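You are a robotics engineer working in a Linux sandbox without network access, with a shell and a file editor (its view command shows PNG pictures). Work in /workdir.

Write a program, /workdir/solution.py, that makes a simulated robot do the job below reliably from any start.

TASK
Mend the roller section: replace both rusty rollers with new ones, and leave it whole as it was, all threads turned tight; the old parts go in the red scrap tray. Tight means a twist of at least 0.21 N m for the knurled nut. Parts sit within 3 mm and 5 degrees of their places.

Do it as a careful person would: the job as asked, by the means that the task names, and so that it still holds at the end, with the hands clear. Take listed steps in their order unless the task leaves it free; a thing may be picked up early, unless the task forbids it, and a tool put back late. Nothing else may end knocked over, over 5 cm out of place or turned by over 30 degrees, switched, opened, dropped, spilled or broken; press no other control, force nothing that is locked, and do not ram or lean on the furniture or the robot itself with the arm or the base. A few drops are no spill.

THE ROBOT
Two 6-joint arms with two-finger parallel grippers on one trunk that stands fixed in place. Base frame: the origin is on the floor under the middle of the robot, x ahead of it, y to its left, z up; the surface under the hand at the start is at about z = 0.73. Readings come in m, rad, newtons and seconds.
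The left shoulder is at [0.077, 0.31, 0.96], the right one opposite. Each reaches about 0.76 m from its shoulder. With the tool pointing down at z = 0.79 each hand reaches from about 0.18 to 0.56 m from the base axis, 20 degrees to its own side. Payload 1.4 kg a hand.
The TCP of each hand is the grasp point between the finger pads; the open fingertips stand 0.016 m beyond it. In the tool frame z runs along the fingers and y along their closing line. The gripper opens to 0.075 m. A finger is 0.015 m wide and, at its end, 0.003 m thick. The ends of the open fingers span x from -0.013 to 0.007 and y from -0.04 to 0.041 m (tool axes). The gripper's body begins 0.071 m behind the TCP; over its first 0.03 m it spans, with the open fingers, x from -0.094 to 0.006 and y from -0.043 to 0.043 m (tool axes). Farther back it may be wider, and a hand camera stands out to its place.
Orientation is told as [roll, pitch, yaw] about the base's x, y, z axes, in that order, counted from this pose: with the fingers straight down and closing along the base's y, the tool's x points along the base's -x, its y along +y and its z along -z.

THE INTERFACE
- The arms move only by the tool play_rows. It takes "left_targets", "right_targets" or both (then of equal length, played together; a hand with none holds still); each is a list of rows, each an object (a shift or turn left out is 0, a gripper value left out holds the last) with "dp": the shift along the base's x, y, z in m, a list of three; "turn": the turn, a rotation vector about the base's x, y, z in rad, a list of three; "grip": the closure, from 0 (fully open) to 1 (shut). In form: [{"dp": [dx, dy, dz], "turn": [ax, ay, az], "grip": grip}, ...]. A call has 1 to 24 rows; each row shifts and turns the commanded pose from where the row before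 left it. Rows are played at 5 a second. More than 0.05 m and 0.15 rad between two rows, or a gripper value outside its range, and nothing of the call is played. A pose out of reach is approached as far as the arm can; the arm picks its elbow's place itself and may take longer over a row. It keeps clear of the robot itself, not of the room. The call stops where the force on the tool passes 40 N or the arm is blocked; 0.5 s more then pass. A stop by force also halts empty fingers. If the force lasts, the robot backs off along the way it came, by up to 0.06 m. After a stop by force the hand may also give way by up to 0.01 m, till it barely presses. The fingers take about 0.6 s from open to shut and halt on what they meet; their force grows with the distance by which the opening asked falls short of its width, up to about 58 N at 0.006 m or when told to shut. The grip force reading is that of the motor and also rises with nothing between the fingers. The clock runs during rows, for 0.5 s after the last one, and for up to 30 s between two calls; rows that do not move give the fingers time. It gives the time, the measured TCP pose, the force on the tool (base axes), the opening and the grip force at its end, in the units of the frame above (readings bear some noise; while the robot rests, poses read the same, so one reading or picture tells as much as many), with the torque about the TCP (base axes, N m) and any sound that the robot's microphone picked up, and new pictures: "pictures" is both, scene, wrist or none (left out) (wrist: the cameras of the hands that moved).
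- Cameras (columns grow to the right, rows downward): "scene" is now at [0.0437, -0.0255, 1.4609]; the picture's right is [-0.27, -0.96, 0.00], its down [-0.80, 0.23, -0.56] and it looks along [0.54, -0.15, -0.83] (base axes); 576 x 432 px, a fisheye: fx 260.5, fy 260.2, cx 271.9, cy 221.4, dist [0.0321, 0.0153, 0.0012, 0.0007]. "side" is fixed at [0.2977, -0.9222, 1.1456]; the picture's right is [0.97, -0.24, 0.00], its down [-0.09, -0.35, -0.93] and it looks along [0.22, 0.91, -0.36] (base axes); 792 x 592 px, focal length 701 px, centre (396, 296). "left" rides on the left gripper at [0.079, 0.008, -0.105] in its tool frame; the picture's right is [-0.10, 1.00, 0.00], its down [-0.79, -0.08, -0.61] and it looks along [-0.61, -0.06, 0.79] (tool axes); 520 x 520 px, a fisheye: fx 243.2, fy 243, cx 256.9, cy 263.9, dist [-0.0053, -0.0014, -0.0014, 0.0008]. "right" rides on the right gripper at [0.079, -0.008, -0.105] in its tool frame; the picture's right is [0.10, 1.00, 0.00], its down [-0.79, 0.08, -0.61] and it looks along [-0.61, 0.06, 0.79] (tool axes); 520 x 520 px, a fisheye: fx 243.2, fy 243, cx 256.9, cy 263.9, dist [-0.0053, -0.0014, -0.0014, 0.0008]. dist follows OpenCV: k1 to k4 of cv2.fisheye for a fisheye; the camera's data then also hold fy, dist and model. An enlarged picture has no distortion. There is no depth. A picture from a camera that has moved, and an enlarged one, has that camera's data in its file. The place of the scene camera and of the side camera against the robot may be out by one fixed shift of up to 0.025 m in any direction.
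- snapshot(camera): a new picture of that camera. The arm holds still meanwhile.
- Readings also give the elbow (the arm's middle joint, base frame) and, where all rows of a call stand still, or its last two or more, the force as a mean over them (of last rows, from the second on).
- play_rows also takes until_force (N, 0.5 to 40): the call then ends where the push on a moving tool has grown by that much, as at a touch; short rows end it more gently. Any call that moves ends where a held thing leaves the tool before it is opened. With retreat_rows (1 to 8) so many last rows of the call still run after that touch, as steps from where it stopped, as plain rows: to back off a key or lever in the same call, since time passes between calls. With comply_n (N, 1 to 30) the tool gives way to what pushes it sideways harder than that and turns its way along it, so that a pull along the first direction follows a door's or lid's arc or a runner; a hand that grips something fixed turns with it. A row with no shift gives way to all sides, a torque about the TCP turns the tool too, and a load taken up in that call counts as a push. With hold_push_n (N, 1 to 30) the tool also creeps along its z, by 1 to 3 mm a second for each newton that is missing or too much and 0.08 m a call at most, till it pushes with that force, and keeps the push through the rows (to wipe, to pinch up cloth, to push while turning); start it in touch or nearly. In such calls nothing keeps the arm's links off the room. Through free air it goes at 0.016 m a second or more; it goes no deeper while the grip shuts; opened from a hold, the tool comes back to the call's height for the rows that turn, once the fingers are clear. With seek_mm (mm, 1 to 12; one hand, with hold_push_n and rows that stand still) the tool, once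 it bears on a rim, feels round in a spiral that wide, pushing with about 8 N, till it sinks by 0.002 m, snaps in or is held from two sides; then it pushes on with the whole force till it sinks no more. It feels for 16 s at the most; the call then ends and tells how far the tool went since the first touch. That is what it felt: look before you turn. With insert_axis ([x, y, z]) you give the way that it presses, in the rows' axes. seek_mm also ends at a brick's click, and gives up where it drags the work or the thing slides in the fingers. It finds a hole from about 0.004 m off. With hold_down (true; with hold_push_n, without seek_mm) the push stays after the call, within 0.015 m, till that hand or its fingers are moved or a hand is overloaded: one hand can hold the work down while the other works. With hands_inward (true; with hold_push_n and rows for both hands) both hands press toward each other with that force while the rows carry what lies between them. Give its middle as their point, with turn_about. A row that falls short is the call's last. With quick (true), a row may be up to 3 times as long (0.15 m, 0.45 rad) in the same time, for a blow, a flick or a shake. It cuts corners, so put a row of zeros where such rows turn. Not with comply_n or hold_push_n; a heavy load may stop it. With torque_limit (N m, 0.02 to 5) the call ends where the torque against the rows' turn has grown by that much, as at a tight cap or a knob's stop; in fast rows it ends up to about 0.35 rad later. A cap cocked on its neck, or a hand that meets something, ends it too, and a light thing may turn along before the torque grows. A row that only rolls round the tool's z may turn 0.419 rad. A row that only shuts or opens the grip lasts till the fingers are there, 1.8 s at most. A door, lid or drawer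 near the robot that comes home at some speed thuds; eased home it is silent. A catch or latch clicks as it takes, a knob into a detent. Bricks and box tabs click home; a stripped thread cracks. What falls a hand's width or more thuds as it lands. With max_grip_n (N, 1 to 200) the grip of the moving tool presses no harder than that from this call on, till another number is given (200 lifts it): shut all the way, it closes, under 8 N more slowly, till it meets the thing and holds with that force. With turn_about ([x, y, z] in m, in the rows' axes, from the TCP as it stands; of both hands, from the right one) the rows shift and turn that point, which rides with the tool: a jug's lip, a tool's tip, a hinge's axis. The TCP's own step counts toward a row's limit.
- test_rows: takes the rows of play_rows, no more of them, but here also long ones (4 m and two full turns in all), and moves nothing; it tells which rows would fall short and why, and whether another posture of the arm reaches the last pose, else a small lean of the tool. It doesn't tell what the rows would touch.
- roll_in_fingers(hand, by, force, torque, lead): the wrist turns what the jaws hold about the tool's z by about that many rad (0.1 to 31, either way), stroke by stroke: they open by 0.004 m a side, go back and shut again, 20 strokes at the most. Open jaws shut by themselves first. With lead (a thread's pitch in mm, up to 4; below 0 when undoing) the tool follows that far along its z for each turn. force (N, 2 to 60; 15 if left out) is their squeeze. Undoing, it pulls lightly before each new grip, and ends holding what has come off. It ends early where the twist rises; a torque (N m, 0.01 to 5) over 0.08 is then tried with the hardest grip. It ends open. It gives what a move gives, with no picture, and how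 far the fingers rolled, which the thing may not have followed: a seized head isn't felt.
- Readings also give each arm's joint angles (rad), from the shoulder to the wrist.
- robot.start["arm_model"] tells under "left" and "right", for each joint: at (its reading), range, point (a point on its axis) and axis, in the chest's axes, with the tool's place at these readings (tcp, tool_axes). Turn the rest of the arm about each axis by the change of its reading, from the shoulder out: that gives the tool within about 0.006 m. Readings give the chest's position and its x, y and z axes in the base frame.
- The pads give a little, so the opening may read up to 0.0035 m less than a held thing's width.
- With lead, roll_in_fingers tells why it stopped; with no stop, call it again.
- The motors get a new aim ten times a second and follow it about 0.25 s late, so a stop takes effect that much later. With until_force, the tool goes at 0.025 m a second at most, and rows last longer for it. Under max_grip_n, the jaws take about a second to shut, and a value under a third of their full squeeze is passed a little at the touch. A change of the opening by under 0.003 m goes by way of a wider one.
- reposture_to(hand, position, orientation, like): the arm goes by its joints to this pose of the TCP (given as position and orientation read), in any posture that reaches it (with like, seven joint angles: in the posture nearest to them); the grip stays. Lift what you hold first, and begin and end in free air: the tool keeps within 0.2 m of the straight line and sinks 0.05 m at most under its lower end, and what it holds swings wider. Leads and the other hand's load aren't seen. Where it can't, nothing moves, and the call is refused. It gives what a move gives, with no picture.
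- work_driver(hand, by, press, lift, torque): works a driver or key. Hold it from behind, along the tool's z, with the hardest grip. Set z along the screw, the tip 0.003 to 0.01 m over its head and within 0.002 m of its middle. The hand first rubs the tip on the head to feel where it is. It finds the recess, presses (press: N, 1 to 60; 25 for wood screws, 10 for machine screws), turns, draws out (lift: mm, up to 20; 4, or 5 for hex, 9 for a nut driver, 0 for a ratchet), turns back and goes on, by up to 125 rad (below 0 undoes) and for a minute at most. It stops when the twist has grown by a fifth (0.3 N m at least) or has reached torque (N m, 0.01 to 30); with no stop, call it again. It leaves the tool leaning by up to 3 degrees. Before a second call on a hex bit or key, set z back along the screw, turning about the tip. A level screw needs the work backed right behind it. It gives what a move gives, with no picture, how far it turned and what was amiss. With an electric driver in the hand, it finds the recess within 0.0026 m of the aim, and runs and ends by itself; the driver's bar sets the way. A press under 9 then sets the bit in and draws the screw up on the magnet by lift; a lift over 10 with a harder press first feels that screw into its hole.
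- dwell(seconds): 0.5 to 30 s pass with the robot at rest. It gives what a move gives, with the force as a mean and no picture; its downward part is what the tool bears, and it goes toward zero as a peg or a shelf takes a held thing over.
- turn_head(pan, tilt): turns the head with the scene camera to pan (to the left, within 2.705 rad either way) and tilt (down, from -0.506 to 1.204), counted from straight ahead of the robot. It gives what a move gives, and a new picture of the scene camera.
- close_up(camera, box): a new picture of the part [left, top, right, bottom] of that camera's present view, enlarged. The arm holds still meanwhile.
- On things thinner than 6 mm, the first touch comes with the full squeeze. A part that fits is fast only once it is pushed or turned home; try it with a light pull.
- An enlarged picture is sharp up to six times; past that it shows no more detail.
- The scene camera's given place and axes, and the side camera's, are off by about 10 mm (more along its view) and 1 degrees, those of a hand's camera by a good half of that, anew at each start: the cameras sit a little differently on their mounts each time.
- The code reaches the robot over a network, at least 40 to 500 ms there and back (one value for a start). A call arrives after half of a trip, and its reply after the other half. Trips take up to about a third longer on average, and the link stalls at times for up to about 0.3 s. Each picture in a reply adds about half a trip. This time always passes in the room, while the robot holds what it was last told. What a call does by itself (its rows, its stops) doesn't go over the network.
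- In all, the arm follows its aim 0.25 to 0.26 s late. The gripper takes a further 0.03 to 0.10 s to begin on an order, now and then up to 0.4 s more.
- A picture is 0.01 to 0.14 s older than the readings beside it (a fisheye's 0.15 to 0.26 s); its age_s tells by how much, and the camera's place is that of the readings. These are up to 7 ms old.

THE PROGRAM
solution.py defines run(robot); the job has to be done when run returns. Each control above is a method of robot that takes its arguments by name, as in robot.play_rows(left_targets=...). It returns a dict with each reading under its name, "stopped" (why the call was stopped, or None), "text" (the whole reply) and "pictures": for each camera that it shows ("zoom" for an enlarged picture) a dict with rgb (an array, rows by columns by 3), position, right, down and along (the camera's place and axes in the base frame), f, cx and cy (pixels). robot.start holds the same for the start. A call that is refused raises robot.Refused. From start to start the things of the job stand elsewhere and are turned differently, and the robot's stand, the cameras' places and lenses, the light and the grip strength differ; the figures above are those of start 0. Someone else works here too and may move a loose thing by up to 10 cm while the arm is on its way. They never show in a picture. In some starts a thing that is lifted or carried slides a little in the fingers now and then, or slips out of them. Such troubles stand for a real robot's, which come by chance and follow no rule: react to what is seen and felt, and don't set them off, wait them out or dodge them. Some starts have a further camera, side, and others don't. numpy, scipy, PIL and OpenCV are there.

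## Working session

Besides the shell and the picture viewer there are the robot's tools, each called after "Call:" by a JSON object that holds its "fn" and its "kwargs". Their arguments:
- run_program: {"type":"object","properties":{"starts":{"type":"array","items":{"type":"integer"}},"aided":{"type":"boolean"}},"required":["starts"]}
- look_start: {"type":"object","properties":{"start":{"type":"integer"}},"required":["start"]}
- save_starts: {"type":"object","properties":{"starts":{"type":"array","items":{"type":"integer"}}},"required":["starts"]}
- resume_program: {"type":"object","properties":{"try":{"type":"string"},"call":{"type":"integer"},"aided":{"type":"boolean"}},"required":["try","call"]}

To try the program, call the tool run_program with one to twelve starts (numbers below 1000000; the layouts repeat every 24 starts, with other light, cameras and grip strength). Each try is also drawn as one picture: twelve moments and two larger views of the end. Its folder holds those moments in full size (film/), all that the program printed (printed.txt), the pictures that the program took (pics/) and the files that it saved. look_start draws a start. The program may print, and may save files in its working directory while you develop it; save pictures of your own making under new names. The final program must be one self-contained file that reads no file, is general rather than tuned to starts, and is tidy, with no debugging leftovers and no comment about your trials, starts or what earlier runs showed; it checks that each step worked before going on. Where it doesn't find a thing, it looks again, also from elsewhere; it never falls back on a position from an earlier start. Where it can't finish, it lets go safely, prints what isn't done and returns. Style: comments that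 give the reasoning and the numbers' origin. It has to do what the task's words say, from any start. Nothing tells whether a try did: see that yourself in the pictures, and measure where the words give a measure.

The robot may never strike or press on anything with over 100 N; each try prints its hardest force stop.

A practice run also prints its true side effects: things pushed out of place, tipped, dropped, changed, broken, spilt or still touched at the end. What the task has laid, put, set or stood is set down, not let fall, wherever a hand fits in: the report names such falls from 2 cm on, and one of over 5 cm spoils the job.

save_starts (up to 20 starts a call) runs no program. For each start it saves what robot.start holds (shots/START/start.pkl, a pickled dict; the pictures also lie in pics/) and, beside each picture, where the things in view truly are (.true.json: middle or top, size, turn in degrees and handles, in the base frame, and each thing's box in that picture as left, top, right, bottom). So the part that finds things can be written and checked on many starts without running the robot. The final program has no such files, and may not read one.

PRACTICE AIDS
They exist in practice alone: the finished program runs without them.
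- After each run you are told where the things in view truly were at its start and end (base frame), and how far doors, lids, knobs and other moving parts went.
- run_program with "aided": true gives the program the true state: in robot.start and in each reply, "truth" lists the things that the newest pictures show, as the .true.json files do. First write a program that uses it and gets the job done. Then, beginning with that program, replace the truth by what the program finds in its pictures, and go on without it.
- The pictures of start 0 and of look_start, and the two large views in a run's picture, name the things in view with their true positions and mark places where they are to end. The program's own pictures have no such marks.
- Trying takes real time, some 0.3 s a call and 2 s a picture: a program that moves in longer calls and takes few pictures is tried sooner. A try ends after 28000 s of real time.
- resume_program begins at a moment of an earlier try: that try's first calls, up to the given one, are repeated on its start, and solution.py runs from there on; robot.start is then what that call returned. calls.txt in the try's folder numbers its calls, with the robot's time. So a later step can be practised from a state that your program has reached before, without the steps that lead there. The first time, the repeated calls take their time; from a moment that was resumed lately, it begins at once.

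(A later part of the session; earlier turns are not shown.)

```bash
cd /workdir; cat src/p17_grip.py; cat src/p25_find.py
```

```text
def hold(pitch, reach, offset=0.0, yaw=0.0):
    """The tool in a thing's axes. The fingertips pass the thing's x axis by `reach` at `offset` from its middle,
    and the tool leans along that axis by `pitch` (degrees)."""
    # The pad's middle lies 3 mm beside the tool's axis.
    return pose(offset * X, tool_axes(*np.radians([yaw, pitch]))) @ pose((0.003, 0, reach - FINGER[0, 0]))


class Grip:
    """How a sort of thing is held: its `holds` and the turns that leave it `alike`, each with a cost, its `size`
    between the fingers and their `opening` around it, its weight (N), the `lift` that takes it clear of its
    seat, how far it may `slide` in the hand (m, degrees; tool axes), and balls that fill it. On the way into its
    seat it has to pass `ledges`: each has a height over the seat, meets the thing at some distance from its
    middle, leaves it some play (m along, m across, rad about the vertical), and may have a taper that centres it
    under some push (N)."""

    def __init__(self, solids, holds, alike, size, opening, weight, lift, slide, balls, ledges):
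        poses, costs = (np.array(column) for column in zip(*holds))
        clear = clearance(poses, hand_balls(opening), [Body(solids, np.eye(4))]) > 0.004
        self.holds, self.costs = poses[clear], costs[clear]
        self.alike, self.alike_costs = (np.array(column) for column in zip(*alike))
        self.size, self.opening, self.weight, self.lift, self.slide = size, opening, weight, lift, slide
        self.widths, self.balls, self.ledges = (size + 0.007, opening), np.array(balls), ledges
        self.span = np.max(self.balls[:, 0] + self.balls[:, 3])

    def fits(self, width):
        """Whether shut fingers at this width hold such a thing; the pads give, so it reads up to 3.5 mm too thin."""
        return -0.0045 < width - self.size < 0.004


# An upright hold in the middle is the surest; a leaning one, or one off the middle, only adds reach.
NUT_GRIP = Grip(nut_solids(), [(hold(lean, 0.007), (lean / 30) ** 2) for lean in (0, 10, 20, 28, 35, 42, 47)],
                [(turned(Z * a), 0) for a in np.radians(np.arange(0, 360, 15))],
                0.03, 0.052, 0.4, 0.016, ((0.003, 0, 0.002), (0, 3, 0)), [(0, 0, 0, 0.016)],
                [(0.0045, 0, (0.0011, 0.0011, 1), 0)])
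# A bar lies flat between the pads, so a hand that leans across it rolls it, and then it binds on its stud and pins.
BAR_GRIP = Grip(bar_solids(),
                [(hold(pitch, reach - abs(pitch) / 8000, offset, yaw),
                  (pitch / 30) ** 2 + (offset / 0.028) ** 2 + (0.005 - reach) / 0.004)
                 for pitch in (-28, -20, -12, 0, 12, 24, 32, 38, 44, 50) for reach in (0.002, 0.005)
                 for offset in (-0.07, 0, 0.07) for yaw in (0, 180)],
                [(turned(X * np.radians(roll)), 1.2 * abs(roll)) for roll in np.r_[-3.75:4:2.5, -25:26:2.5]],
                0.016, 0.036, 2.5, 0.042, ((0.006, 0, 0.003), (1, 4, 0)),
                [(x, 0, 0, 0.01) for x in np.linspace(-0.15, 0.15, 21)],
                [(STUD_TOP - RAIL_TOP, 0, (0.0014, 0.0014, 1), 5)])
ROLLER_GRIP = Grip(roller_solids(False),
                   [(hold(pitch, reach, offset), (pitch / 35) ** 2 + (offset / 0.04) ** 2 + (0.011 - reach) / 0.008)
                    for pitch in (-25, -12, 0, 15, 30, 40, 48) for reach in (0.0065, 0.011)
                    for offset in np.linspace(-0.066, 0.066, 7)],
                   [(turned(X * a) @ turned(Z * b), 0) for a in np.radians(np.arange(-36, 37, 12)) for b in (0, np.pi)],
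                   0.04, 0.052, 3.6, 0.045, ((0.008, 0, 0.004), (0, 5, 0)),
                   [(x, 0, 0, 0.02) for x in np.linspace(-0.066, 0.066, 9)] + [(x, 0, 0, 0.006) for x in (-0.094, 0.094)],
                   [(0.025, 0.084, (0.0023, 0.01, 1), 0), (0.011, RAIL_U, (1, 0.003, 0.03), 0)])


@functools.lru_cache(6)
def colour_classes(view):
    """For each stuff, how much each pixel looks like it (0 to 1). Colours are taken against the green mat's,
    which cancels the camera's cast and exposure; the bounds are the ranges that the stuffs then cover."""
    log = np.log(view.rgb + 8)
    image = np.dstack([log[..., 0] - log[..., 1], log[..., 2] - log[..., 1], log.mean(-1)])
    # The mat is the greenest of the greenish colours that cover much of the table in front of the robot.
    zone = np.mgrid[0.15:0.8:0.008, -0.7:0.8:0.008, TABLE_Z:1].reshape(3, -1).T
    pixels = view.project(zone)
    seen = view.sample(pixels[None], image)[0][view.shows(pixels) & ((zone - view.T[:3, 3]) @ view.T[:3, 2] > 0)]
    seen = np.vstack([seen[seen[:, 2] > 4.2], (-0.23, -0.03, 4.9)])
    counts, reds, blues = np.histogram2d(*seen.T[:2], (25, 20), ((-0.54, -0.04), (-0.24, 0.16)))
    counts = cv2.blur(counts, (3, 3))
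    peaks = np.argwhere((counts == cv2.dilate(counts, np.ones((5, 5)))) & (counts >= 0.2 * counts.max()))
    i, j = min(peaks, key=sum)
    mat = seen[np.abs(seen[:, :2] - (reds[i] + 0.01, blues[j] + 0.01)).max(1) < 0.05]
    red, blue, light = np.moveaxis(image - np.median(mat, 0).astype(np.float32), -1, 0)

    def within(a, low, high):
        return np.clip(0.5 + np.minimum(a - low, high - a) / 0.05, 0, 1)

    # In strong light the top of a bar is burnt out to white.
    burnt = (view.rgb[..., :2] > np.maximum(0.97 * view.rgb[..., :2].max((0, 1)), 225)).all(-1)
    return {TABLE: within(red, -0.09, 0.09) * within(blue, -0.09, 0.08),
            YELLOW: np.maximum(within(red, 0.14, 0.47) * within(blue, -9, -0.13), np.float32(0.8) * burnt),
            RUST: within(red, 0.46, 0.8) * within(blue, -0.5, -0.06),
            BLUE: within(red, -9, 0.05) * within(blue, 0.22, 9),
            STEEL: within(red, 0.08, 0.42) * within(blue, -0.15, 0.2) * within(light + 4 * (0.1 - blue), -0.25, 9),
            DARK: within(red, 0.05, 0.34) * within(red + blue, 0.21, 0.65) * within(light, -9, -0.04),
            RED: within(red - 2 * np.clip(-blue, -0.1, 0.1), 0.72, 9) * within(blue, -0.3, 0.3)}


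class TopView:
    """A square of the level z as the views show it, later views over earlier ones. Each stuff's map runs from -1
    (not that) to 1, and is 0 where the level is out of sight, behind one of the `known` bodies, or over one
    that may look the same."""

    def __init__(self, views, z, centre, half, known=()):
        self.cell, self.z = max(0.002, half / 160), z
        steps = np.arange(-half, half, self.cell)
        self.points = np.stack(np.broadcast_arrays(centre[0] + steps, centre[1] + steps[:, None], z), -1)
        self.maps = {}
        for view in views:
            pixels = view.project(self.points)
            seen = view.shows(pixels) & ((self.points - view.T[:3, 3]) @ view.T[:3, 2] > 0.01)
            for stuff, image in colour_classes(view).items():
                self.maps[stuff] = np.where(seen, 2 * view.sample(pixels, image) - 1, self.maps.get(stuff, 0))
        eye = views[0].T[:3, 3]
        depth, shown, _ = (a.reshape(self.points.shape[:2])
                           for a in cast(eye, unit(self.points.reshape(-1, 3) - eye), known))
        for stuff, image in self.maps.items():
            hidden = (depth < np.linalg.norm(self.points - eye, axis=-1)) | (np.isin(shown, (stuff, MIRROR)) & (depth < 9))
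            self.maps[stuff] = np.float32(image * (cv2.dilate(np.uint8(hidden), np.ones((3, 3))) == 0))

    def matches(self, pattern, turns, count):
        """The best few places for a pattern of (stuff, weight, xs, ys) rectangles, as (score, pose)."""
        size = int(max(np.hypot(np.abs(xs).max(), np.abs(ys).max()) for _, _, xs, ys in pattern) / self.cell) + 2
        gx, gy = np.meshgrid(*[np.arange(-size, size + 1) * self.cell] * 2)
        scores = []
        for yaw in turns:
            x, y = gx * np.cos(yaw) + gy * np.sin(yaw), gy * np.cos(yaw) - gx * np.sin(yaw)
            kernels = {}
            for stuff, weight, xs, ys in pattern:
                inside = (x >= min(xs)) & (x <= max(xs)) & (y >= min(ys)) & (y <= max(ys))
                kernels[stuff] = kernels.get(stuff, 0) + weight * inside / max(inside.sum(), 1)
            scores.append(sum(cv2.filter2D(self.maps[stuff], -1, kernel, borderType=cv2.BORDER_CONSTANT)
                              for stuff, kernel in kernels.items()))
        score, best = np.max(scores, 0), np.argmax(scores, 0)
        found = []
        for _ in range(count):
            i = np.unravel_index(score.argmax(), score.shape)
            T = pose(self.points[i], rot(Z * turns[best[i]]))
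            found.append((score[i], T))
            score[np.all(np.abs(apply(inv(T), self.points)[..., :2]) < (0.6 * size * self.cell, 0.03), -1)] = -9
        return found


def patch(stuff, x, y, gap):
    """A rectangle of one stuff with half sizes x and y, and other stuff around it from `gap` on."""
    return [(stuff, 0.5, (-x, x), (-y, y))] + [
        part for s in (-1, 1) for part in ((stuff, -0.18, (-x, x), (s * (y + gap), s * (y + gap + 0.012))),
                                           (stuff, -0.07, (s * (x + gap), s * (x + gap + 0.02)), (-y, y)))]


HALF_TURN = np.radians(np.arange(0, 180, 4))
FRAME_PATTERN = [(RUST, 0.3, (-0.07, 0.07), (-0.125, 0.125))] + [
    part for u in (-RAIL_U, RAIL_U) for part in ((YELLOW, 0.5, (u - 0.008, u + 0.008), (-0.16, 0.16)),
                                                 (YELLOW, -0.1, (u - 0.01, u + 0.01), (0.165, 0.2)),
                                                 (YELLOW, -0.1, (u - 0.01, u + 0.01), (-0.2, -0.165)))]
LEAFLET_PATTERN = [(TABLE, -0.4, (0, 0.03), (-0.21, 0.21)), (TABLE, 0.3, (-0.025, 0), (-0.21, 0.21)),
                   (TABLE, 0.15, (0, 0.03), (0.22, 0.26)), (TABLE, 0.15, (0, 0.03), (-0.26, -0.22))]


class Kind:
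    """A sort of thing: its solids, its origin's height when it lies on the table, the level and pattern by which
    a top view shows it, how far (m, degrees; in its own axes) it may be from such a match, and how it is held or
    by how much its `bed` raises what lies in it."""

    def __init__(self, name, solids, rest, level, pattern, doubt, grip=None, turns=HALF_TURN, bed=0.0):
        self.name, self.solids, self.rest, self.level = name, solids, rest, level
        self.pattern, self.doubt, self.grip, self.turns, self.bed = pattern, doubt, grip, turns, bed


ON_STUD = (0.0006, 0.0006, 0.003), (0.5, 0.5, 0)
ON_RAIL = (0.0007, 0.0007, 0.002), (1, 1, 0.5)
ASLANT = (0.008, 0.005, 0.008), (0, 5, 3)
ROLLER_DOUBT = (0.007, 0.004, 0.005), (0, 3, 3)
NEW_ROLLER_PATTERN = patch(STEEL, 0.076, 0.015, 0.009) + [(BLUE, -0.4, (-0.06, 0.06), (-0.015, 0.015))] + [
    (BLUE, 0.2, (s * 0.072, s * 0.098), (-0.018, 0.018)) for s in (-1, 1)]
NUT = Kind("nut", nut_solids(), KNOB_Z, 0.016, patch(DARK, 0.011, 0.011, 0.013),
           ((0.004, 0.004, 0.002), (1, 1, 0)), NUT_GRIP, [0.0])
BAR = Kind("bar", bar_solids(), BAR_HEIGHT / 2, 0.014, patch(YELLOW, 0.158, 0.008, 0.012),
           ((0.007, 0.004, 0.002), (0.5, 0.5, 2)), BAR_GRIP)
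OLD_ROLLER = Kind("rusty roller", roller_solids(True), 0.02, 0.024, patch(RUST, 0.078, 0.018, 0.006), ROLLER_DOUBT,
                  ROLLER_GRIP)
NEW_ROLLER = Kind("new roller", roller_solids(False), 0.02, 0.026, NEW_ROLLER_PATTERN, ROLLER_DOUBT, ROLLER_GRIP)
TRAY = Kind("scrap tray", tray_solids(), 0, 0.025, patch(RED, 0.123, 0.078, 0.012),
            ((0.008, 0.008, 0.0005), (0.3, 0.3, 3)), bed=0.003)
CRADLE = Kind("cradle", cradle_solids(), 0, 0.014, patch(DARK, 0.07, 0.075, 0.008),
              ((0.007, 0.007, 0.002), (0.5, 0.5, 4)), bed=0.008)


class Thing(Body):
    """A loose thing. It is `seated` while it is a part of the section, `lost` while its place is unknown, and
    `tipped` if it is a bar that lies on its side; a part's `home` is its pose in the whole section."""

    def __init__(self, kind, T, seated=False, lost=False):
        super().__init__(kind.solids, T)
        self.kind, self.seated, self.lost, self.tipped, self.home = kind, seated, lost, False, None


def showing(view, thing, others):
    """Of 400 places within a thing's bounds, the pixels at which the view should show its main stuff."""
    points = apply(thing.T, thing.low + np.random.default_rng(0).random((400, 3)) * (thing.high - thing.low))
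    pixels = view.project(points)
    _, stuff, owner = cast(view.T[:3, 3], unit(points - view.T[:3, 3]), [thing, *others])
    return pixels[(owner == 0) & (stuff == thing.solids[0].stuff) & view.shows(pixels)]


def colour_share(view, thing, others):
    """The share of what the view should show of a thing that has its main colour; 0 if it shows too little."""
    pixels = showing(view, thing, others)
    return view.sample(pixels[None], colour_classes(view)[thing.solids[0].stuff]).mean() if len(pixels) > 25 else 0.0


def refine(view, thing, others, doubt=None):
    """The thing's pose fitted to the view near where it is believed to be, and the share of its edges found
    there, which is 0 if it isn't there. The usual prior also allows for some error in the camera's place."""
    root = spread(*doubt, thing.T) if doubt else np.hstack([spread(*thing.kind.doubt, thing.T),
                                                            spread((0.003, 0.003, 0.0005), 0)[:, :3]])
    motion, share, _ = fit(view, [thing], others, thing.T[:3, 3], root)
    T = motion @ thing.T
    # Gleam can spoil a thing's colour and a like background its edges, so either may make up for the other.
    return T, share if share > 0.35 and share + 0.7 * colour_share(view, thing.at(T), others) > 0.8 else 0.0


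def rest_height(kind, T, beneath):
    """The height of a loose thing at the place T, where it may lie in one of the things `beneath`."""
    beds = [b.kind.bed for b in beneath if np.all(np.abs(apply(inv(b.T), T[:3, 3])[:2]) < b.high[:2] - 0.01)]
    return TABLE_Z + kind.rest + max(beds, default=0) * (kind.grip is not None)


def can_lie(kind, T, known, beneath):
    """Whether a part could rest so: its axis passes through nothing thicker than a stud, and something is close
    under each of its halves."""
    if kind.grip is None:
        return True
    spine, balls = np.outer(np.linspace(-1, 1, 80), (kind.grip.span, 0, 0, 0)), kind.grip.balls
    sunk = (pose(-0.008 * Z) @ T)[None]
    return clearance(T[None], spine, known)[0] > -0.0045 and all(
        clearance(sunk, balls[side * balls[:, 0] >= 0], [ROOM, *known, *beneath])[0] < 0 for side in (-1, 1))


def candidates(views, kind, lift, known, beneath, centre, half, mat):
    """Where the views show the colours of a thing that lies `lift` above the mat, as (score, pose, the best view)."""
    top = TopView(views, TABLE_Z + kind.level + lift, centre, half, known)
    for score, T in top.matches(kind.pattern, kind.turns, 4):
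        seeing = [view for view in views if view.shows(view.project(T[:3, 3]), 5)]
        T[2, 3] = rest_height(kind, T, beneath) + lift
        if score < 0.2 or not seeing or not mat.holds(T[:3, 3]):
            continue
        if any(body.solids is kind.solids and np.linalg.norm(body.T[:2, 3] - T[:2, 3]) < 0.02 for body in known):
            continue
        if lift and clearance(T[None], kind.grip.balls, known + beneath)[0] > 0.015:
            continue
        view = max(seeing, key=lambda v: v.f[0] * v.shows(v.project(apply(T, kind.solids[0].corners))).mean())
        # What bears a long thing also hides where its ends are.
        for slide in (0, -0.035, 0.035) if lift and kind is not NUT else (0,):
            yield score, T @ pose(slide * X), view


def hunt(views, kind, known, beneath, centre, half, mat):
    """Where the views show a thing of this kind on the mat around a place, apart from the `known` bodies and
    maybe on those `beneath`, and the share of its edges found; None unless a candidate's edges bear it out or
    its colours are beyond doubt. A part that has slipped may also lie aslant on the rails or on the rollers."""
    best = 0.92, None, 0.0
    for lift in (0, 0.033, 0.06) if kind.grip else (0,):
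        for score, T, view in candidates(views, kind, lift, known, beneath, centre, half, mat):
            fitted, share = refine(view, Thing(kind, T), known + beneath, ASLANT if lift else None)
            if share and lift:
                fitted, share = refine(view, Thing(kind, fitted), known + beneath, ASLANT)
            if share:
                # The distance is the least sure part of a fit, and nothing sinks into what it lies on.
                ray = fitted[:3, 3] - view.T[:3, 3]
                T = pose(ray * max(0, T[2, 3] - lift - fitted[2, 3]) / ray[2]) @ fitted
            if score + share > best[0] and (share > 0.6 or not lift) and can_lie(kind, T, known, beneath):
                best = score + share, T, share
        if best[2] > 0.7:
            break
    return best[1:]


class Mat:
    """The green mat that the work lies on: its outline, and how far each place on it is from unknown things."""

    def __init__(self, views, centre, half):
        self.views, self.centre, self.half = views, centre, half
        top = TopView(views, TABLE_Z, centre, half)
        self.cell, self.points = top.cell, top.points
        green = cv2.morphologyEx((top.maps[TABLE] > 0).astype(np.uint8), cv2.MORPH_OPEN, np.ones((3, 3)))
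        _, labels, stats, _ = cv2.connectedComponentsWithStats(green)
        # The things on the mat may cut it into pieces, so all but the crumbs count.
        areas = stats[1:, cv2.CC_STAT_AREA]
        pieces = 1 + np.flatnonzero(areas > 0.04 * areas.max()) if len(areas) else [0]
        self.hull = ConvexHull(self.points[np.isin(labels, pieces)][:, :2]).equations
        self.survey([])

    def holds(self, points):
        return (points[..., :2] @ self.hull[:, :2].T + self.hull[:, 2]).max(-1) < 0

    def survey(self, known):
        """What `known` bodies hide counts as free, since they are kept clear of by their own shapes."""
        seen = TopView(self.views, TABLE_Z, self.centre, self.half, known).maps[TABLE]
        free = cv2.morphologyEx((seen >= 0).astype(np.uint8), cv2.MORPH_CLOSE, np.ones((4, 4))) * self.holds(self.points)
        self.space = cv2.distanceTransform(free.astype(np.uint8), cv2.DIST_L2, 5) * self.cell

    def room(self, points):
        cells = np.round((points[..., :2] - self.points[0, 0, :2]) / self.cell).astype(int).clip(0, len(self.space) - 1)
        return self.space[cells[..., 1], cells[..., 0]]
```

```bash
cd /workdir; cat src/p58_bench.py; cat src/p55_nut.py
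```

```text
class GiveUp(Exception):
    """A step can't be done."""


class Bench:
    """What is known of the things on the table, and the looking that keeps it true."""

    # The square of the table that the arms can reach.
    MIDDLE, HALF = np.array([0.45, 0.08]), 0.7

    def __init__(self, robot):
        self.robot = robot
        self.arms = [Arm(robot, name) for name in ("right", "left")]
        self.out = list(self.arms)
        self.fixtures, self.things, self.spares, self.reserved = [ROOM], [], [], {}
        self.frame, self.mat = None, None
        self.scene_fix = np.eye(4)
        self.setbacks = 0

    def bodies(self, *without):
        return [b for b in self.fixtures + [t for t in self.things if not t.lost] if b not in without]

    def all_of(self, kind):
        return [t for t in self.things if t.kind is kind]

    def varied(self, choices):
        """The choices in an order that changes with each setback, so that a new try looks from elsewhere."""
        return np.roll(choices, -self.setbacks)

    def travel(self, arm, q, width=None):
        run_up = arm.run_up(q)
        arm.follow(route(arm, run_up[0], max(arm.width, width or 0), self.bodies(arm.held)) + run_up[1:], width=width)

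    def stow(self, arm):
        """Swings an arm out to its own side, where it is clear of the other one and of the scene camera's view."""
        if arm in self.out:
            yaw = np.sign(arm.chain.base[1]) * np.radians(75)
            place = arm.chain.base + rot(Z * yaw) @ (0.33, 0, 0.08)
            self.travel(arm, arm.cal.angles(pose(place, tool_axes(yaw, 0.26))))
            self.out.remove(arm)

    def go(self, arm, T, width=None):
        """Takes a tool to a pose over the table; only one arm is there at a time."""
        for other in self.arms:
            if other is not arm:
                self.stow(other)
        self.out = [arm]
        self.travel(arm, arm.cal.angles(T), width)

    def enlarged(self, whole, points):
        pixels = whole.project(points)
        corners = np.clip([pixels.min(0), pixels.max(0)], 0, np.array(whole.rgb.shape[1::-1]) - 1).astype(int)
        view = View(self.robot.close_up(camera="scene", box=corners.ravel().tolist())["pictures"]["zoom"])
        view.T = self.scene_fix @ view.T
        return view

    def scene(self):
        """The whole table from the head, and enlarged views of its right, middle and left."""
        for arm in self.arms:
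            self.stow(arm)
        whole = View(self.robot.turn_head(pan=float(self.varied((0.1, -0.1, 0.3))[0]), tilt=1.0)["pictures"]["scene"])
        whole.T = self.scene_fix @ whole.T
        return [whole] + [self.enlarged(whole, [(x, y, TABLE_Z) for x in (0.15, 0.45, 0.8) for y in ys])
                          for ys in ((-0.65, -0.15), (-0.25, 0.3), (0.2, 0.8))]

    def find_section(self, views):
        """Finds the section by its yellow bars. That it stands level on the table also corrects the scene camera."""
        score, F = TopView(views, TABLE_Z + 0.06, self.MIDDLE, self.HALF).matches(FRAME_PATTERN, HALF_TURN, 1)[0]
        F[2, 3] = TABLE_Z
        if F[:2, 0] @ F[:2, 3] < 0:
            F = F @ turned(Z * np.pi)
        view = self.enlarged(views[0], apply(F, [(u, v, 0.03) for u in (-0.16, 0.16) for v in (-0.22, 0.22)]))
        fixed = [Body(frame_solids(), F)] + [Thing(BAR, F @ seat, True) for seat in BAR_SEATS]
        motion, share, _ = fit(view, fixed, [], F[:3, 3], spread((0.012, 0.012, 0.015), (1, 1, 2)))
        F = motion @ F
        rust = [colour_share(view, Thing(OLD_ROLLER, F @ seat), []) for seat in ROLLER_SEATS]
        if score < 0.35 or share < 0.4 or sorted(rust)[2] < 0.3:
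            raise Setback("the roller section was not found")
        parts = [Thing(OLD_ROLLER if r >= sorted(rust)[2] else NEW_ROLLER, F @ seat, True)
                 for r, seat in zip(rust, ROLLER_SEATS)]
        parts += [Thing(kind, F @ seat, True) for kind, seats in ((BAR, BAR_SEATS), (NUT, NUT_SEATS)) for seat in seats]
        frame = Body(frame_solids(), F)
        motion = fit(view, [frame, *parts], [], F[:3, 3], spread(0.005, 1), np.zeros(6))[0]
        F = motion @ F
        level = moved(np.eye(4), np.r_[0, 0, 0, np.cross(F[:3, 2], Z)], view.T[:3, 3])
        level = raised(level, TABLE_Z - apply(level, F[:3, 3])[2])
        for body in (frame, *parts):
            body.home = body.T = level @ motion @ body.T
        for each in views:
            each.T = level @ each.T
        self.scene_fix, self.frame = level @ self.scene_fix, frame
        self.fixtures, self.things = [ROOM, frame], parts

    def survey(self):
        views = self.scene()
        self.find_section(views)
        self.mat = Mat(views, self.MIDDLE, self.HALF)
        # The leaflet stands behind the section and faces the robot; it is only an obstacle.
        top = TopView(views, TABLE_Z, apply(self.frame.T, (0.18, 0, 0)), 0.4, self.bodies(ROOM))
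        score, T = top.matches(LEAFLET_PATTERN, heading(self.frame.T[:3, 0]) + np.radians(np.arange(-24, 25, 3)), 1)[0]
        if score > 0.3:
            self.fixtures.append(Body(leaflet_solids(), T))
        loose = [Thing(kind, self.frame.T, lost=True) for kind in (TRAY, CRADLE, NEW_ROLLER, NEW_ROLLER)]
        self.things += loose
        self.spares = loose[2:]
        # Spares cover a part of their cradle and are raised by it, so these get a second look.
        for thing in loose + loose[1:]:
            self.spot(thing, views, self.MIDDLE, self.HALF)
        self.mat.survey(self.bodies(ROOM))

    def others(self, thing):
        """What may hide a thing in a picture."""
        return self.bodies(thing, ROOM) + [arm.body() for arm in self.out]

    def empty_seats(self, thing):
        """The places in the section that such a thing fits and that no other one fills."""
        seats = {NUT_GRIP: NUT_SEATS, BAR_GRIP: BAR_SEATS, ROLLER_GRIP: ROLLER_SEATS}.get(thing.kind.grip, [])
        taken = [t.T[:3, 3] for t in self.things if t.kind.grip is thing.kind.grip and t is not thing and not t.lost]
        return [T for T in (self.frame.T @ seat for seat in seats)
                if all(np.linalg.norm(place - T[:3, 3]) > 0.02 for place in taken)]

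    def beneath(self, thing):
        """What a thing may lie in; a nut would not show in the black cradle."""
        return [t for t in self.things if t.kind.bed and t is not thing and not t.lost
                and (t.kind, thing.kind) != (CRADLE, NUT)]

    def hunt(self, thing, views, centre, half):
        beneath = self.beneath(thing)
        known = [body for body in self.others(thing) if body not in beneath]
        T, share = hunt(views, thing.kind, known, beneath, centre, half, self.mat)
        # A thing that looks the same both ways round has most likely turned the lesser way.
        return (T @ turned(Z * np.pi) if T is not None and T[:3, 0] @ thing.T[:3, 0] < 0 else T), share

    def spot(self, thing, views, centre, half):
        """Hunts for a thing in these views; True if it was found."""
        T = self.hunt(thing, views, centre, half)[0]
        if T is not None:
            thing.T, thing.lost = T, False
        return T is not None

    def seated_sighting(self, view, thing):
        """A part's pose and share of edges if the view shows it in one of its seats, or above that on the stud or
        the pins; else None and 0. A bar's edges look much alike from the front, so it has to fit clearly better
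        on the pins than on the rail to count as caught there."""
        ways = {NUT: [(0.003, ON_STUD, 0)], BAR: [(0, ON_RAIL, 0.12), (PIN_TOP - RAIL_TOP, None, 0)]}
        best = None, 0.0
        for seat in self.empty_seats(thing):
            for height, doubt, favour in ways.get(thing.kind, [(0, None, 0)]):
                T, share = refine(view, Thing(thing.kind, raised(seat, height)), self.others(thing), doubt)
                near = np.all(np.abs(T[:3, 3] - seat[:3, 3]) < (0.004, 0.004, 0.013))
                if near and share + favour > max(best[1], 0.6):
                    best = T, share + favour
        return best

    def spot_seated(self, thing, view):
        T = self.seated_sighting(view, thing)[0]
        if T is not None:
            thing.T, thing.lost, thing.seated = T, False, thing.kind is NUT
        return T is not None

    def look(self, arm, mount=False):
        """A picture from a hand. The section, where it shows, corrects the arm's calibration."""
        view = arm.look()
        if mount and not arm.learn_mount(view):
            raise Setback("the fingers were not seen")
        section = [self.frame] + [t for t in self.things if t.seated]
        view.placed = arm.learn_pose(view, section, self.bodies(ROOM, *section))
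        return view

    def look_at(self, point, swing, arm=None, mount=False):
        arm = arm or self.nearest_arm(point)
        T = vantage(arm, point, swing, self.bodies())
        if T is None:
            raise Setback("there is no place to look from")
        self.go(arm, T, FULL_OPENING)
        return self.look(arm, mount)

    def calibrate(self, arm):
        """Views of the section from three sides tell the arm's errors apart, and may show what it hid before."""
        arm.cal = Calibration(arm.chain, arm.cal.mount)
        for i, swing in enumerate(self.varied((0.0, 0.9, -0.9))):
            view = self.look_at(self.frame.T[:3, 3], swing, arm, i == 0)
            if not view.placed:
                raise Setback(f"the {arm.name} hand's camera did not find the section")
            for thing in self.things:
                if thing.lost and thing.kind is not CRADLE and i > 0:
                    self.spot(thing, [view], self.frame.T[:3, 3], 0.35)

    def nearest_arm(self, point):
        return min(self.arms, key=lambda arm: np.linalg.norm(point - arm.chain.base))

    def sighting(self, view, thing):
        """A thing's pose in a hand's view, or None, and the share of its edges found there. A loose thing may
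        have been moved by a hand's width."""
        T, share = refine(view, thing, self.others(thing), ON_STUD if thing.seated and thing.kind is NUT else None)
        best = T if share else None, share
        if thing.kind is BAR and not thing.seated and np.linalg.norm(thing.T[:3, 3] - thing.home[:3, 3]) < 0.03:
            best = max(best, self.seated_sighting(view, thing), key=lambda option: option[1])
        if best[1] < 0.7 and not thing.seated:
            other = self.hunt(thing, [view], thing.T[:3, 3], 0.28)
            if other[0] is not None and other[1] >= 1.1 * best[1]:
                best = other
        return best

    def locate(self, view, thing):
        T = self.sighting(view, thing)[0]
        if T is None:
            thing.lost, thing.seated = True, False
            raise Setback(f"the {thing.kind.name} is not where it was")
        thing.T = T

    def changes(self, view, point, but):
        """Whether the view shows that one of the loose things around a point has been moved, which is noted.
        Things that are half hidden or seen at under 25 degrees are too easily mistaken, and are left as they are."""
        changed = False
        for thing in self.things:
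            sight = thing.T[:3, 3] - view.T[:3, 3]
            if thing is but or thing.seated or thing.lost or np.linalg.norm(thing.T[:3, 3] - point) > 0.25:
                continue
            if unit(sight)[2] < -0.42 and len(showing(view, thing, self.others(thing))) > 120:
                T, share = self.sighting(view, thing)
                # A fit is the less exact the farther off the thing is, and the cradle's edges are faint.
                doubt = 0.004 + 0.05 * np.linalg.norm(sight) + 0.005 * (thing.kind is CRADLE)
                if share > 0.65 and apart(T, thing) > doubt and np.linalg.norm(T[:3, 3] - thing.T[:3, 3]) < 0.14:
                    thing.T, changed = T, True
        return changed

    def search(self, thing):
        """Looks for a thing if it is lost: around its last place, from the head, then all over the mat."""
        def found_near(point, swing):
            view = self.look_at(point, swing)
            return self.spot_seated(thing, view) or self.spot(thing, [view], point, 0.35)

        if not thing.lost or any(found_near(thing.T[:3, 3], swing) for swing in self.varied((0.0, 0.8, -0.8))):
            return
        if self.spot(thing, self.scene(), self.MIDDLE, self.HALF):
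            return
        places = [apply(self.frame.T, (u, v, 0)) for v in (-0.4, -0.15, 0.15, 0.4) for u in (-0.15, 0.1)]
        if not any(found_near(place, 0.0) for place in places):
            raise GiveUp(f"a {thing.kind.name} could not be found")

    def check_grasp(self, arm):
        """Measures how the held thing sits in the fingers, and returns the view. The fingers keep it centred and
        square between them; it has slid only if a wider search fits clearly better than its last place does."""
        thing, view = arm.held, self.look(arm)
        tool, others = arm.tool, self.others(thing)
        thing.T = squared(thing.T, tool[:3, 1])
        thing.T = pose(-tool[:3, 1] * apply(inv(tool), thing.T[:3, 3])[1]) @ thing.T
        best = np.eye(4), 0.0
        for scale, first, margin in ((0.5, np.zeros(6), 0), (1, None, 0.06), (2.5, None, 0.12)):
            root = scale * spread(*thing.kind.grip.slide, tool) + spread(0.0006, 0.4, tool)
            root[:3] += np.cross(root[3:].T, thing.T[:3, 3] - tool[:3, 3]).T
            motion, share, _ = fit(view, [thing], others, thing.T[:3, 3], root, first)
            if share - margin > best[1]:
                best = motion, share - margin
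            if best[1] > 0.8:
                break
        if best[1] < 0.35:
            raise Setback(f"the {thing.kind.name} does not show in the fingers as it should")
        thing.T = best[0] @ thing.T
        arm.carry(thing)
        return view


# The studs are M8 with the standard pitch; a nut is free once it has risen by 7.5 mm.
THREAD_PITCH = 0.00125
THREAD_TURNS = 6
# The twist grows by about 0.9 N m for each radian past the seat. The joints' friction adds up to 0.15 N m to its
# reading, so this reading leaves a good margin over the 0.21 N m asked for.
TIGHT_READING = 0.37


class Wrench:
    """Turns a nut about its stud, stroke by stroke, within a window of headings."""

    def __init__(self, arm, nut, grasp, window):
        self.arm, self.nut, self.grasp = arm, nut, grasp
        self.first, self.last = window
        self.middle = np.mean(window)
        self.centre, self.turns = nut.home[:3, 3].copy(), 0.0
        self.gauge()

    def gauge(self):
        """Takes the number of turns that the nut is off its seat from its height."""
        self.turns = np.clip((self.nut.T[2, 3] - self.nut.home[2, 3]) / THREAD_PITCH, 0, THREAD_TURNS)

    def nut_at(self, angle, turns):
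        return pose(self.centre + np.clip(turns, 0, THREAD_TURNS) * THREAD_PITCH * Z, rot(Z * angle))

    @property
    def angle(self):
        return self.middle + wrap(heading((self.arm.tool @ inv(self.grasp))[:3, 0]) - self.middle)

    def arc(self, end, pitched, sink=0.0):
        """Postures from here to a heading, which follow the thread if `pitched`. A leaning hand swings the whole
        arm, so it takes smaller steps."""
        start, step = self.angle, 0.36 / (1 + 2 * np.arccos(-self.grasp[2, 2]))
        poses = np.array([self.nut_at(a, self.turns + pitched * (a - start) / (2 * np.pi)) @ self.grasp
                          for a in np.linspace(start, end, 2 + int(abs(end - start) / step))])
        poses[1:, 2, 3] -= sink
        return [self.arm.cal.angles(T) for T in poses]

    def swing(self, end):
        """Opens the fingers and takes them around the knob to a heading. The knob is 14 mm high and a pad 13 mm
        wide, so they must end up within 4 mm of their place."""
        postures = self.arc(end, False)
        self.arm.follow(postures[:1] * 2 + postures, 1, NUT_GRIP.opening, free=False, quick=True)
        self.arm.settle(self.nut_at(end, self.turns) @ self.grasp, 0.004, 0.0)

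    def stroke(self, end, sink=0.0):
        """Grips the knob and turns the hand to a heading. A nut that is tight slips in the fingers."""
        start, postures = self.angle, self.arc(end, True, sink)
        wait = 3 if self.arm.width > NUT_GRIP.size + 0.003 else 0
        self.arm.follow([self.arm.posture] * wait + postures[1:], 2, 0.0, free=False, quick=True)
        self.turns += (self.angle - start) / (2 * np.pi)
        self.nut.T = self.nut_at(0, self.turns)
        if not NUT_GRIP.fits(self.arm.width):
            raise Setback("the fingers lost the nut")

    def comes_off(self):
        """A light pull: the soft arm gives 5 to 25 N if the nut stays. If it comes, the hand now carries it."""
        arm = self.arm
        arm.rest()
        before = arm.tool
        for T in (raised(before, 0.022), before):
            arm.glide(T, 0.04, free=False, rest=1)
            arm.rest()
            if arm.tool[2, 3] - before[2, 3] > 0.006:
                self.nut.T, self.nut.seated = arm.tool @ inv(self.grasp), False
                arm.carry(self.nut)
                return True
        return False

    def undo(self):
        """Unscrews the nut. Near the thread's end the fingers open only after a pull has shown that it holds, and
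        the strokes end in the middle of the window, where the arm is the least outstretched."""
        loose = THREAD_TURNS - 0.5
        while self.turns < 2 * THREAD_TURNS:
            self.swing(self.first)
            self.stroke(self.last if self.turns + (self.last - self.first) / (2 * np.pi) < loose else self.middle)
            if self.turns > loose and self.comes_off():
                return
        raise Setback("the nut does not come off")

    def twist(self):
        return self.arm.reply[self.arm.name + "_torque"][2]

    def do_up(self):
        """Runs the nut down, pressing a little at first so that it catches the thread. Its last turn goes in small
        steps, since fingers that turn on around a tight knob soon roll off it."""
        while self.turns > -2:
            if self.turns > 1.1:
                self.stroke(max(self.first, self.angle - 2 * np.pi * (self.turns - 1)),
                            sink=0.004 * (self.turns > THREAD_TURNS - 1.2))
            while self.turns <= 1.1 and self.angle > self.first + 0.1:
                self.stroke(max(self.first, self.angle - 0.2))
                if self.twist() > TIGHT_READING:
                    self.arm.rest()
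                    if self.twist() > TIGHT_READING:
                        return
            self.swing(self.last)
        raise Setback("the nut does not get tight")
```

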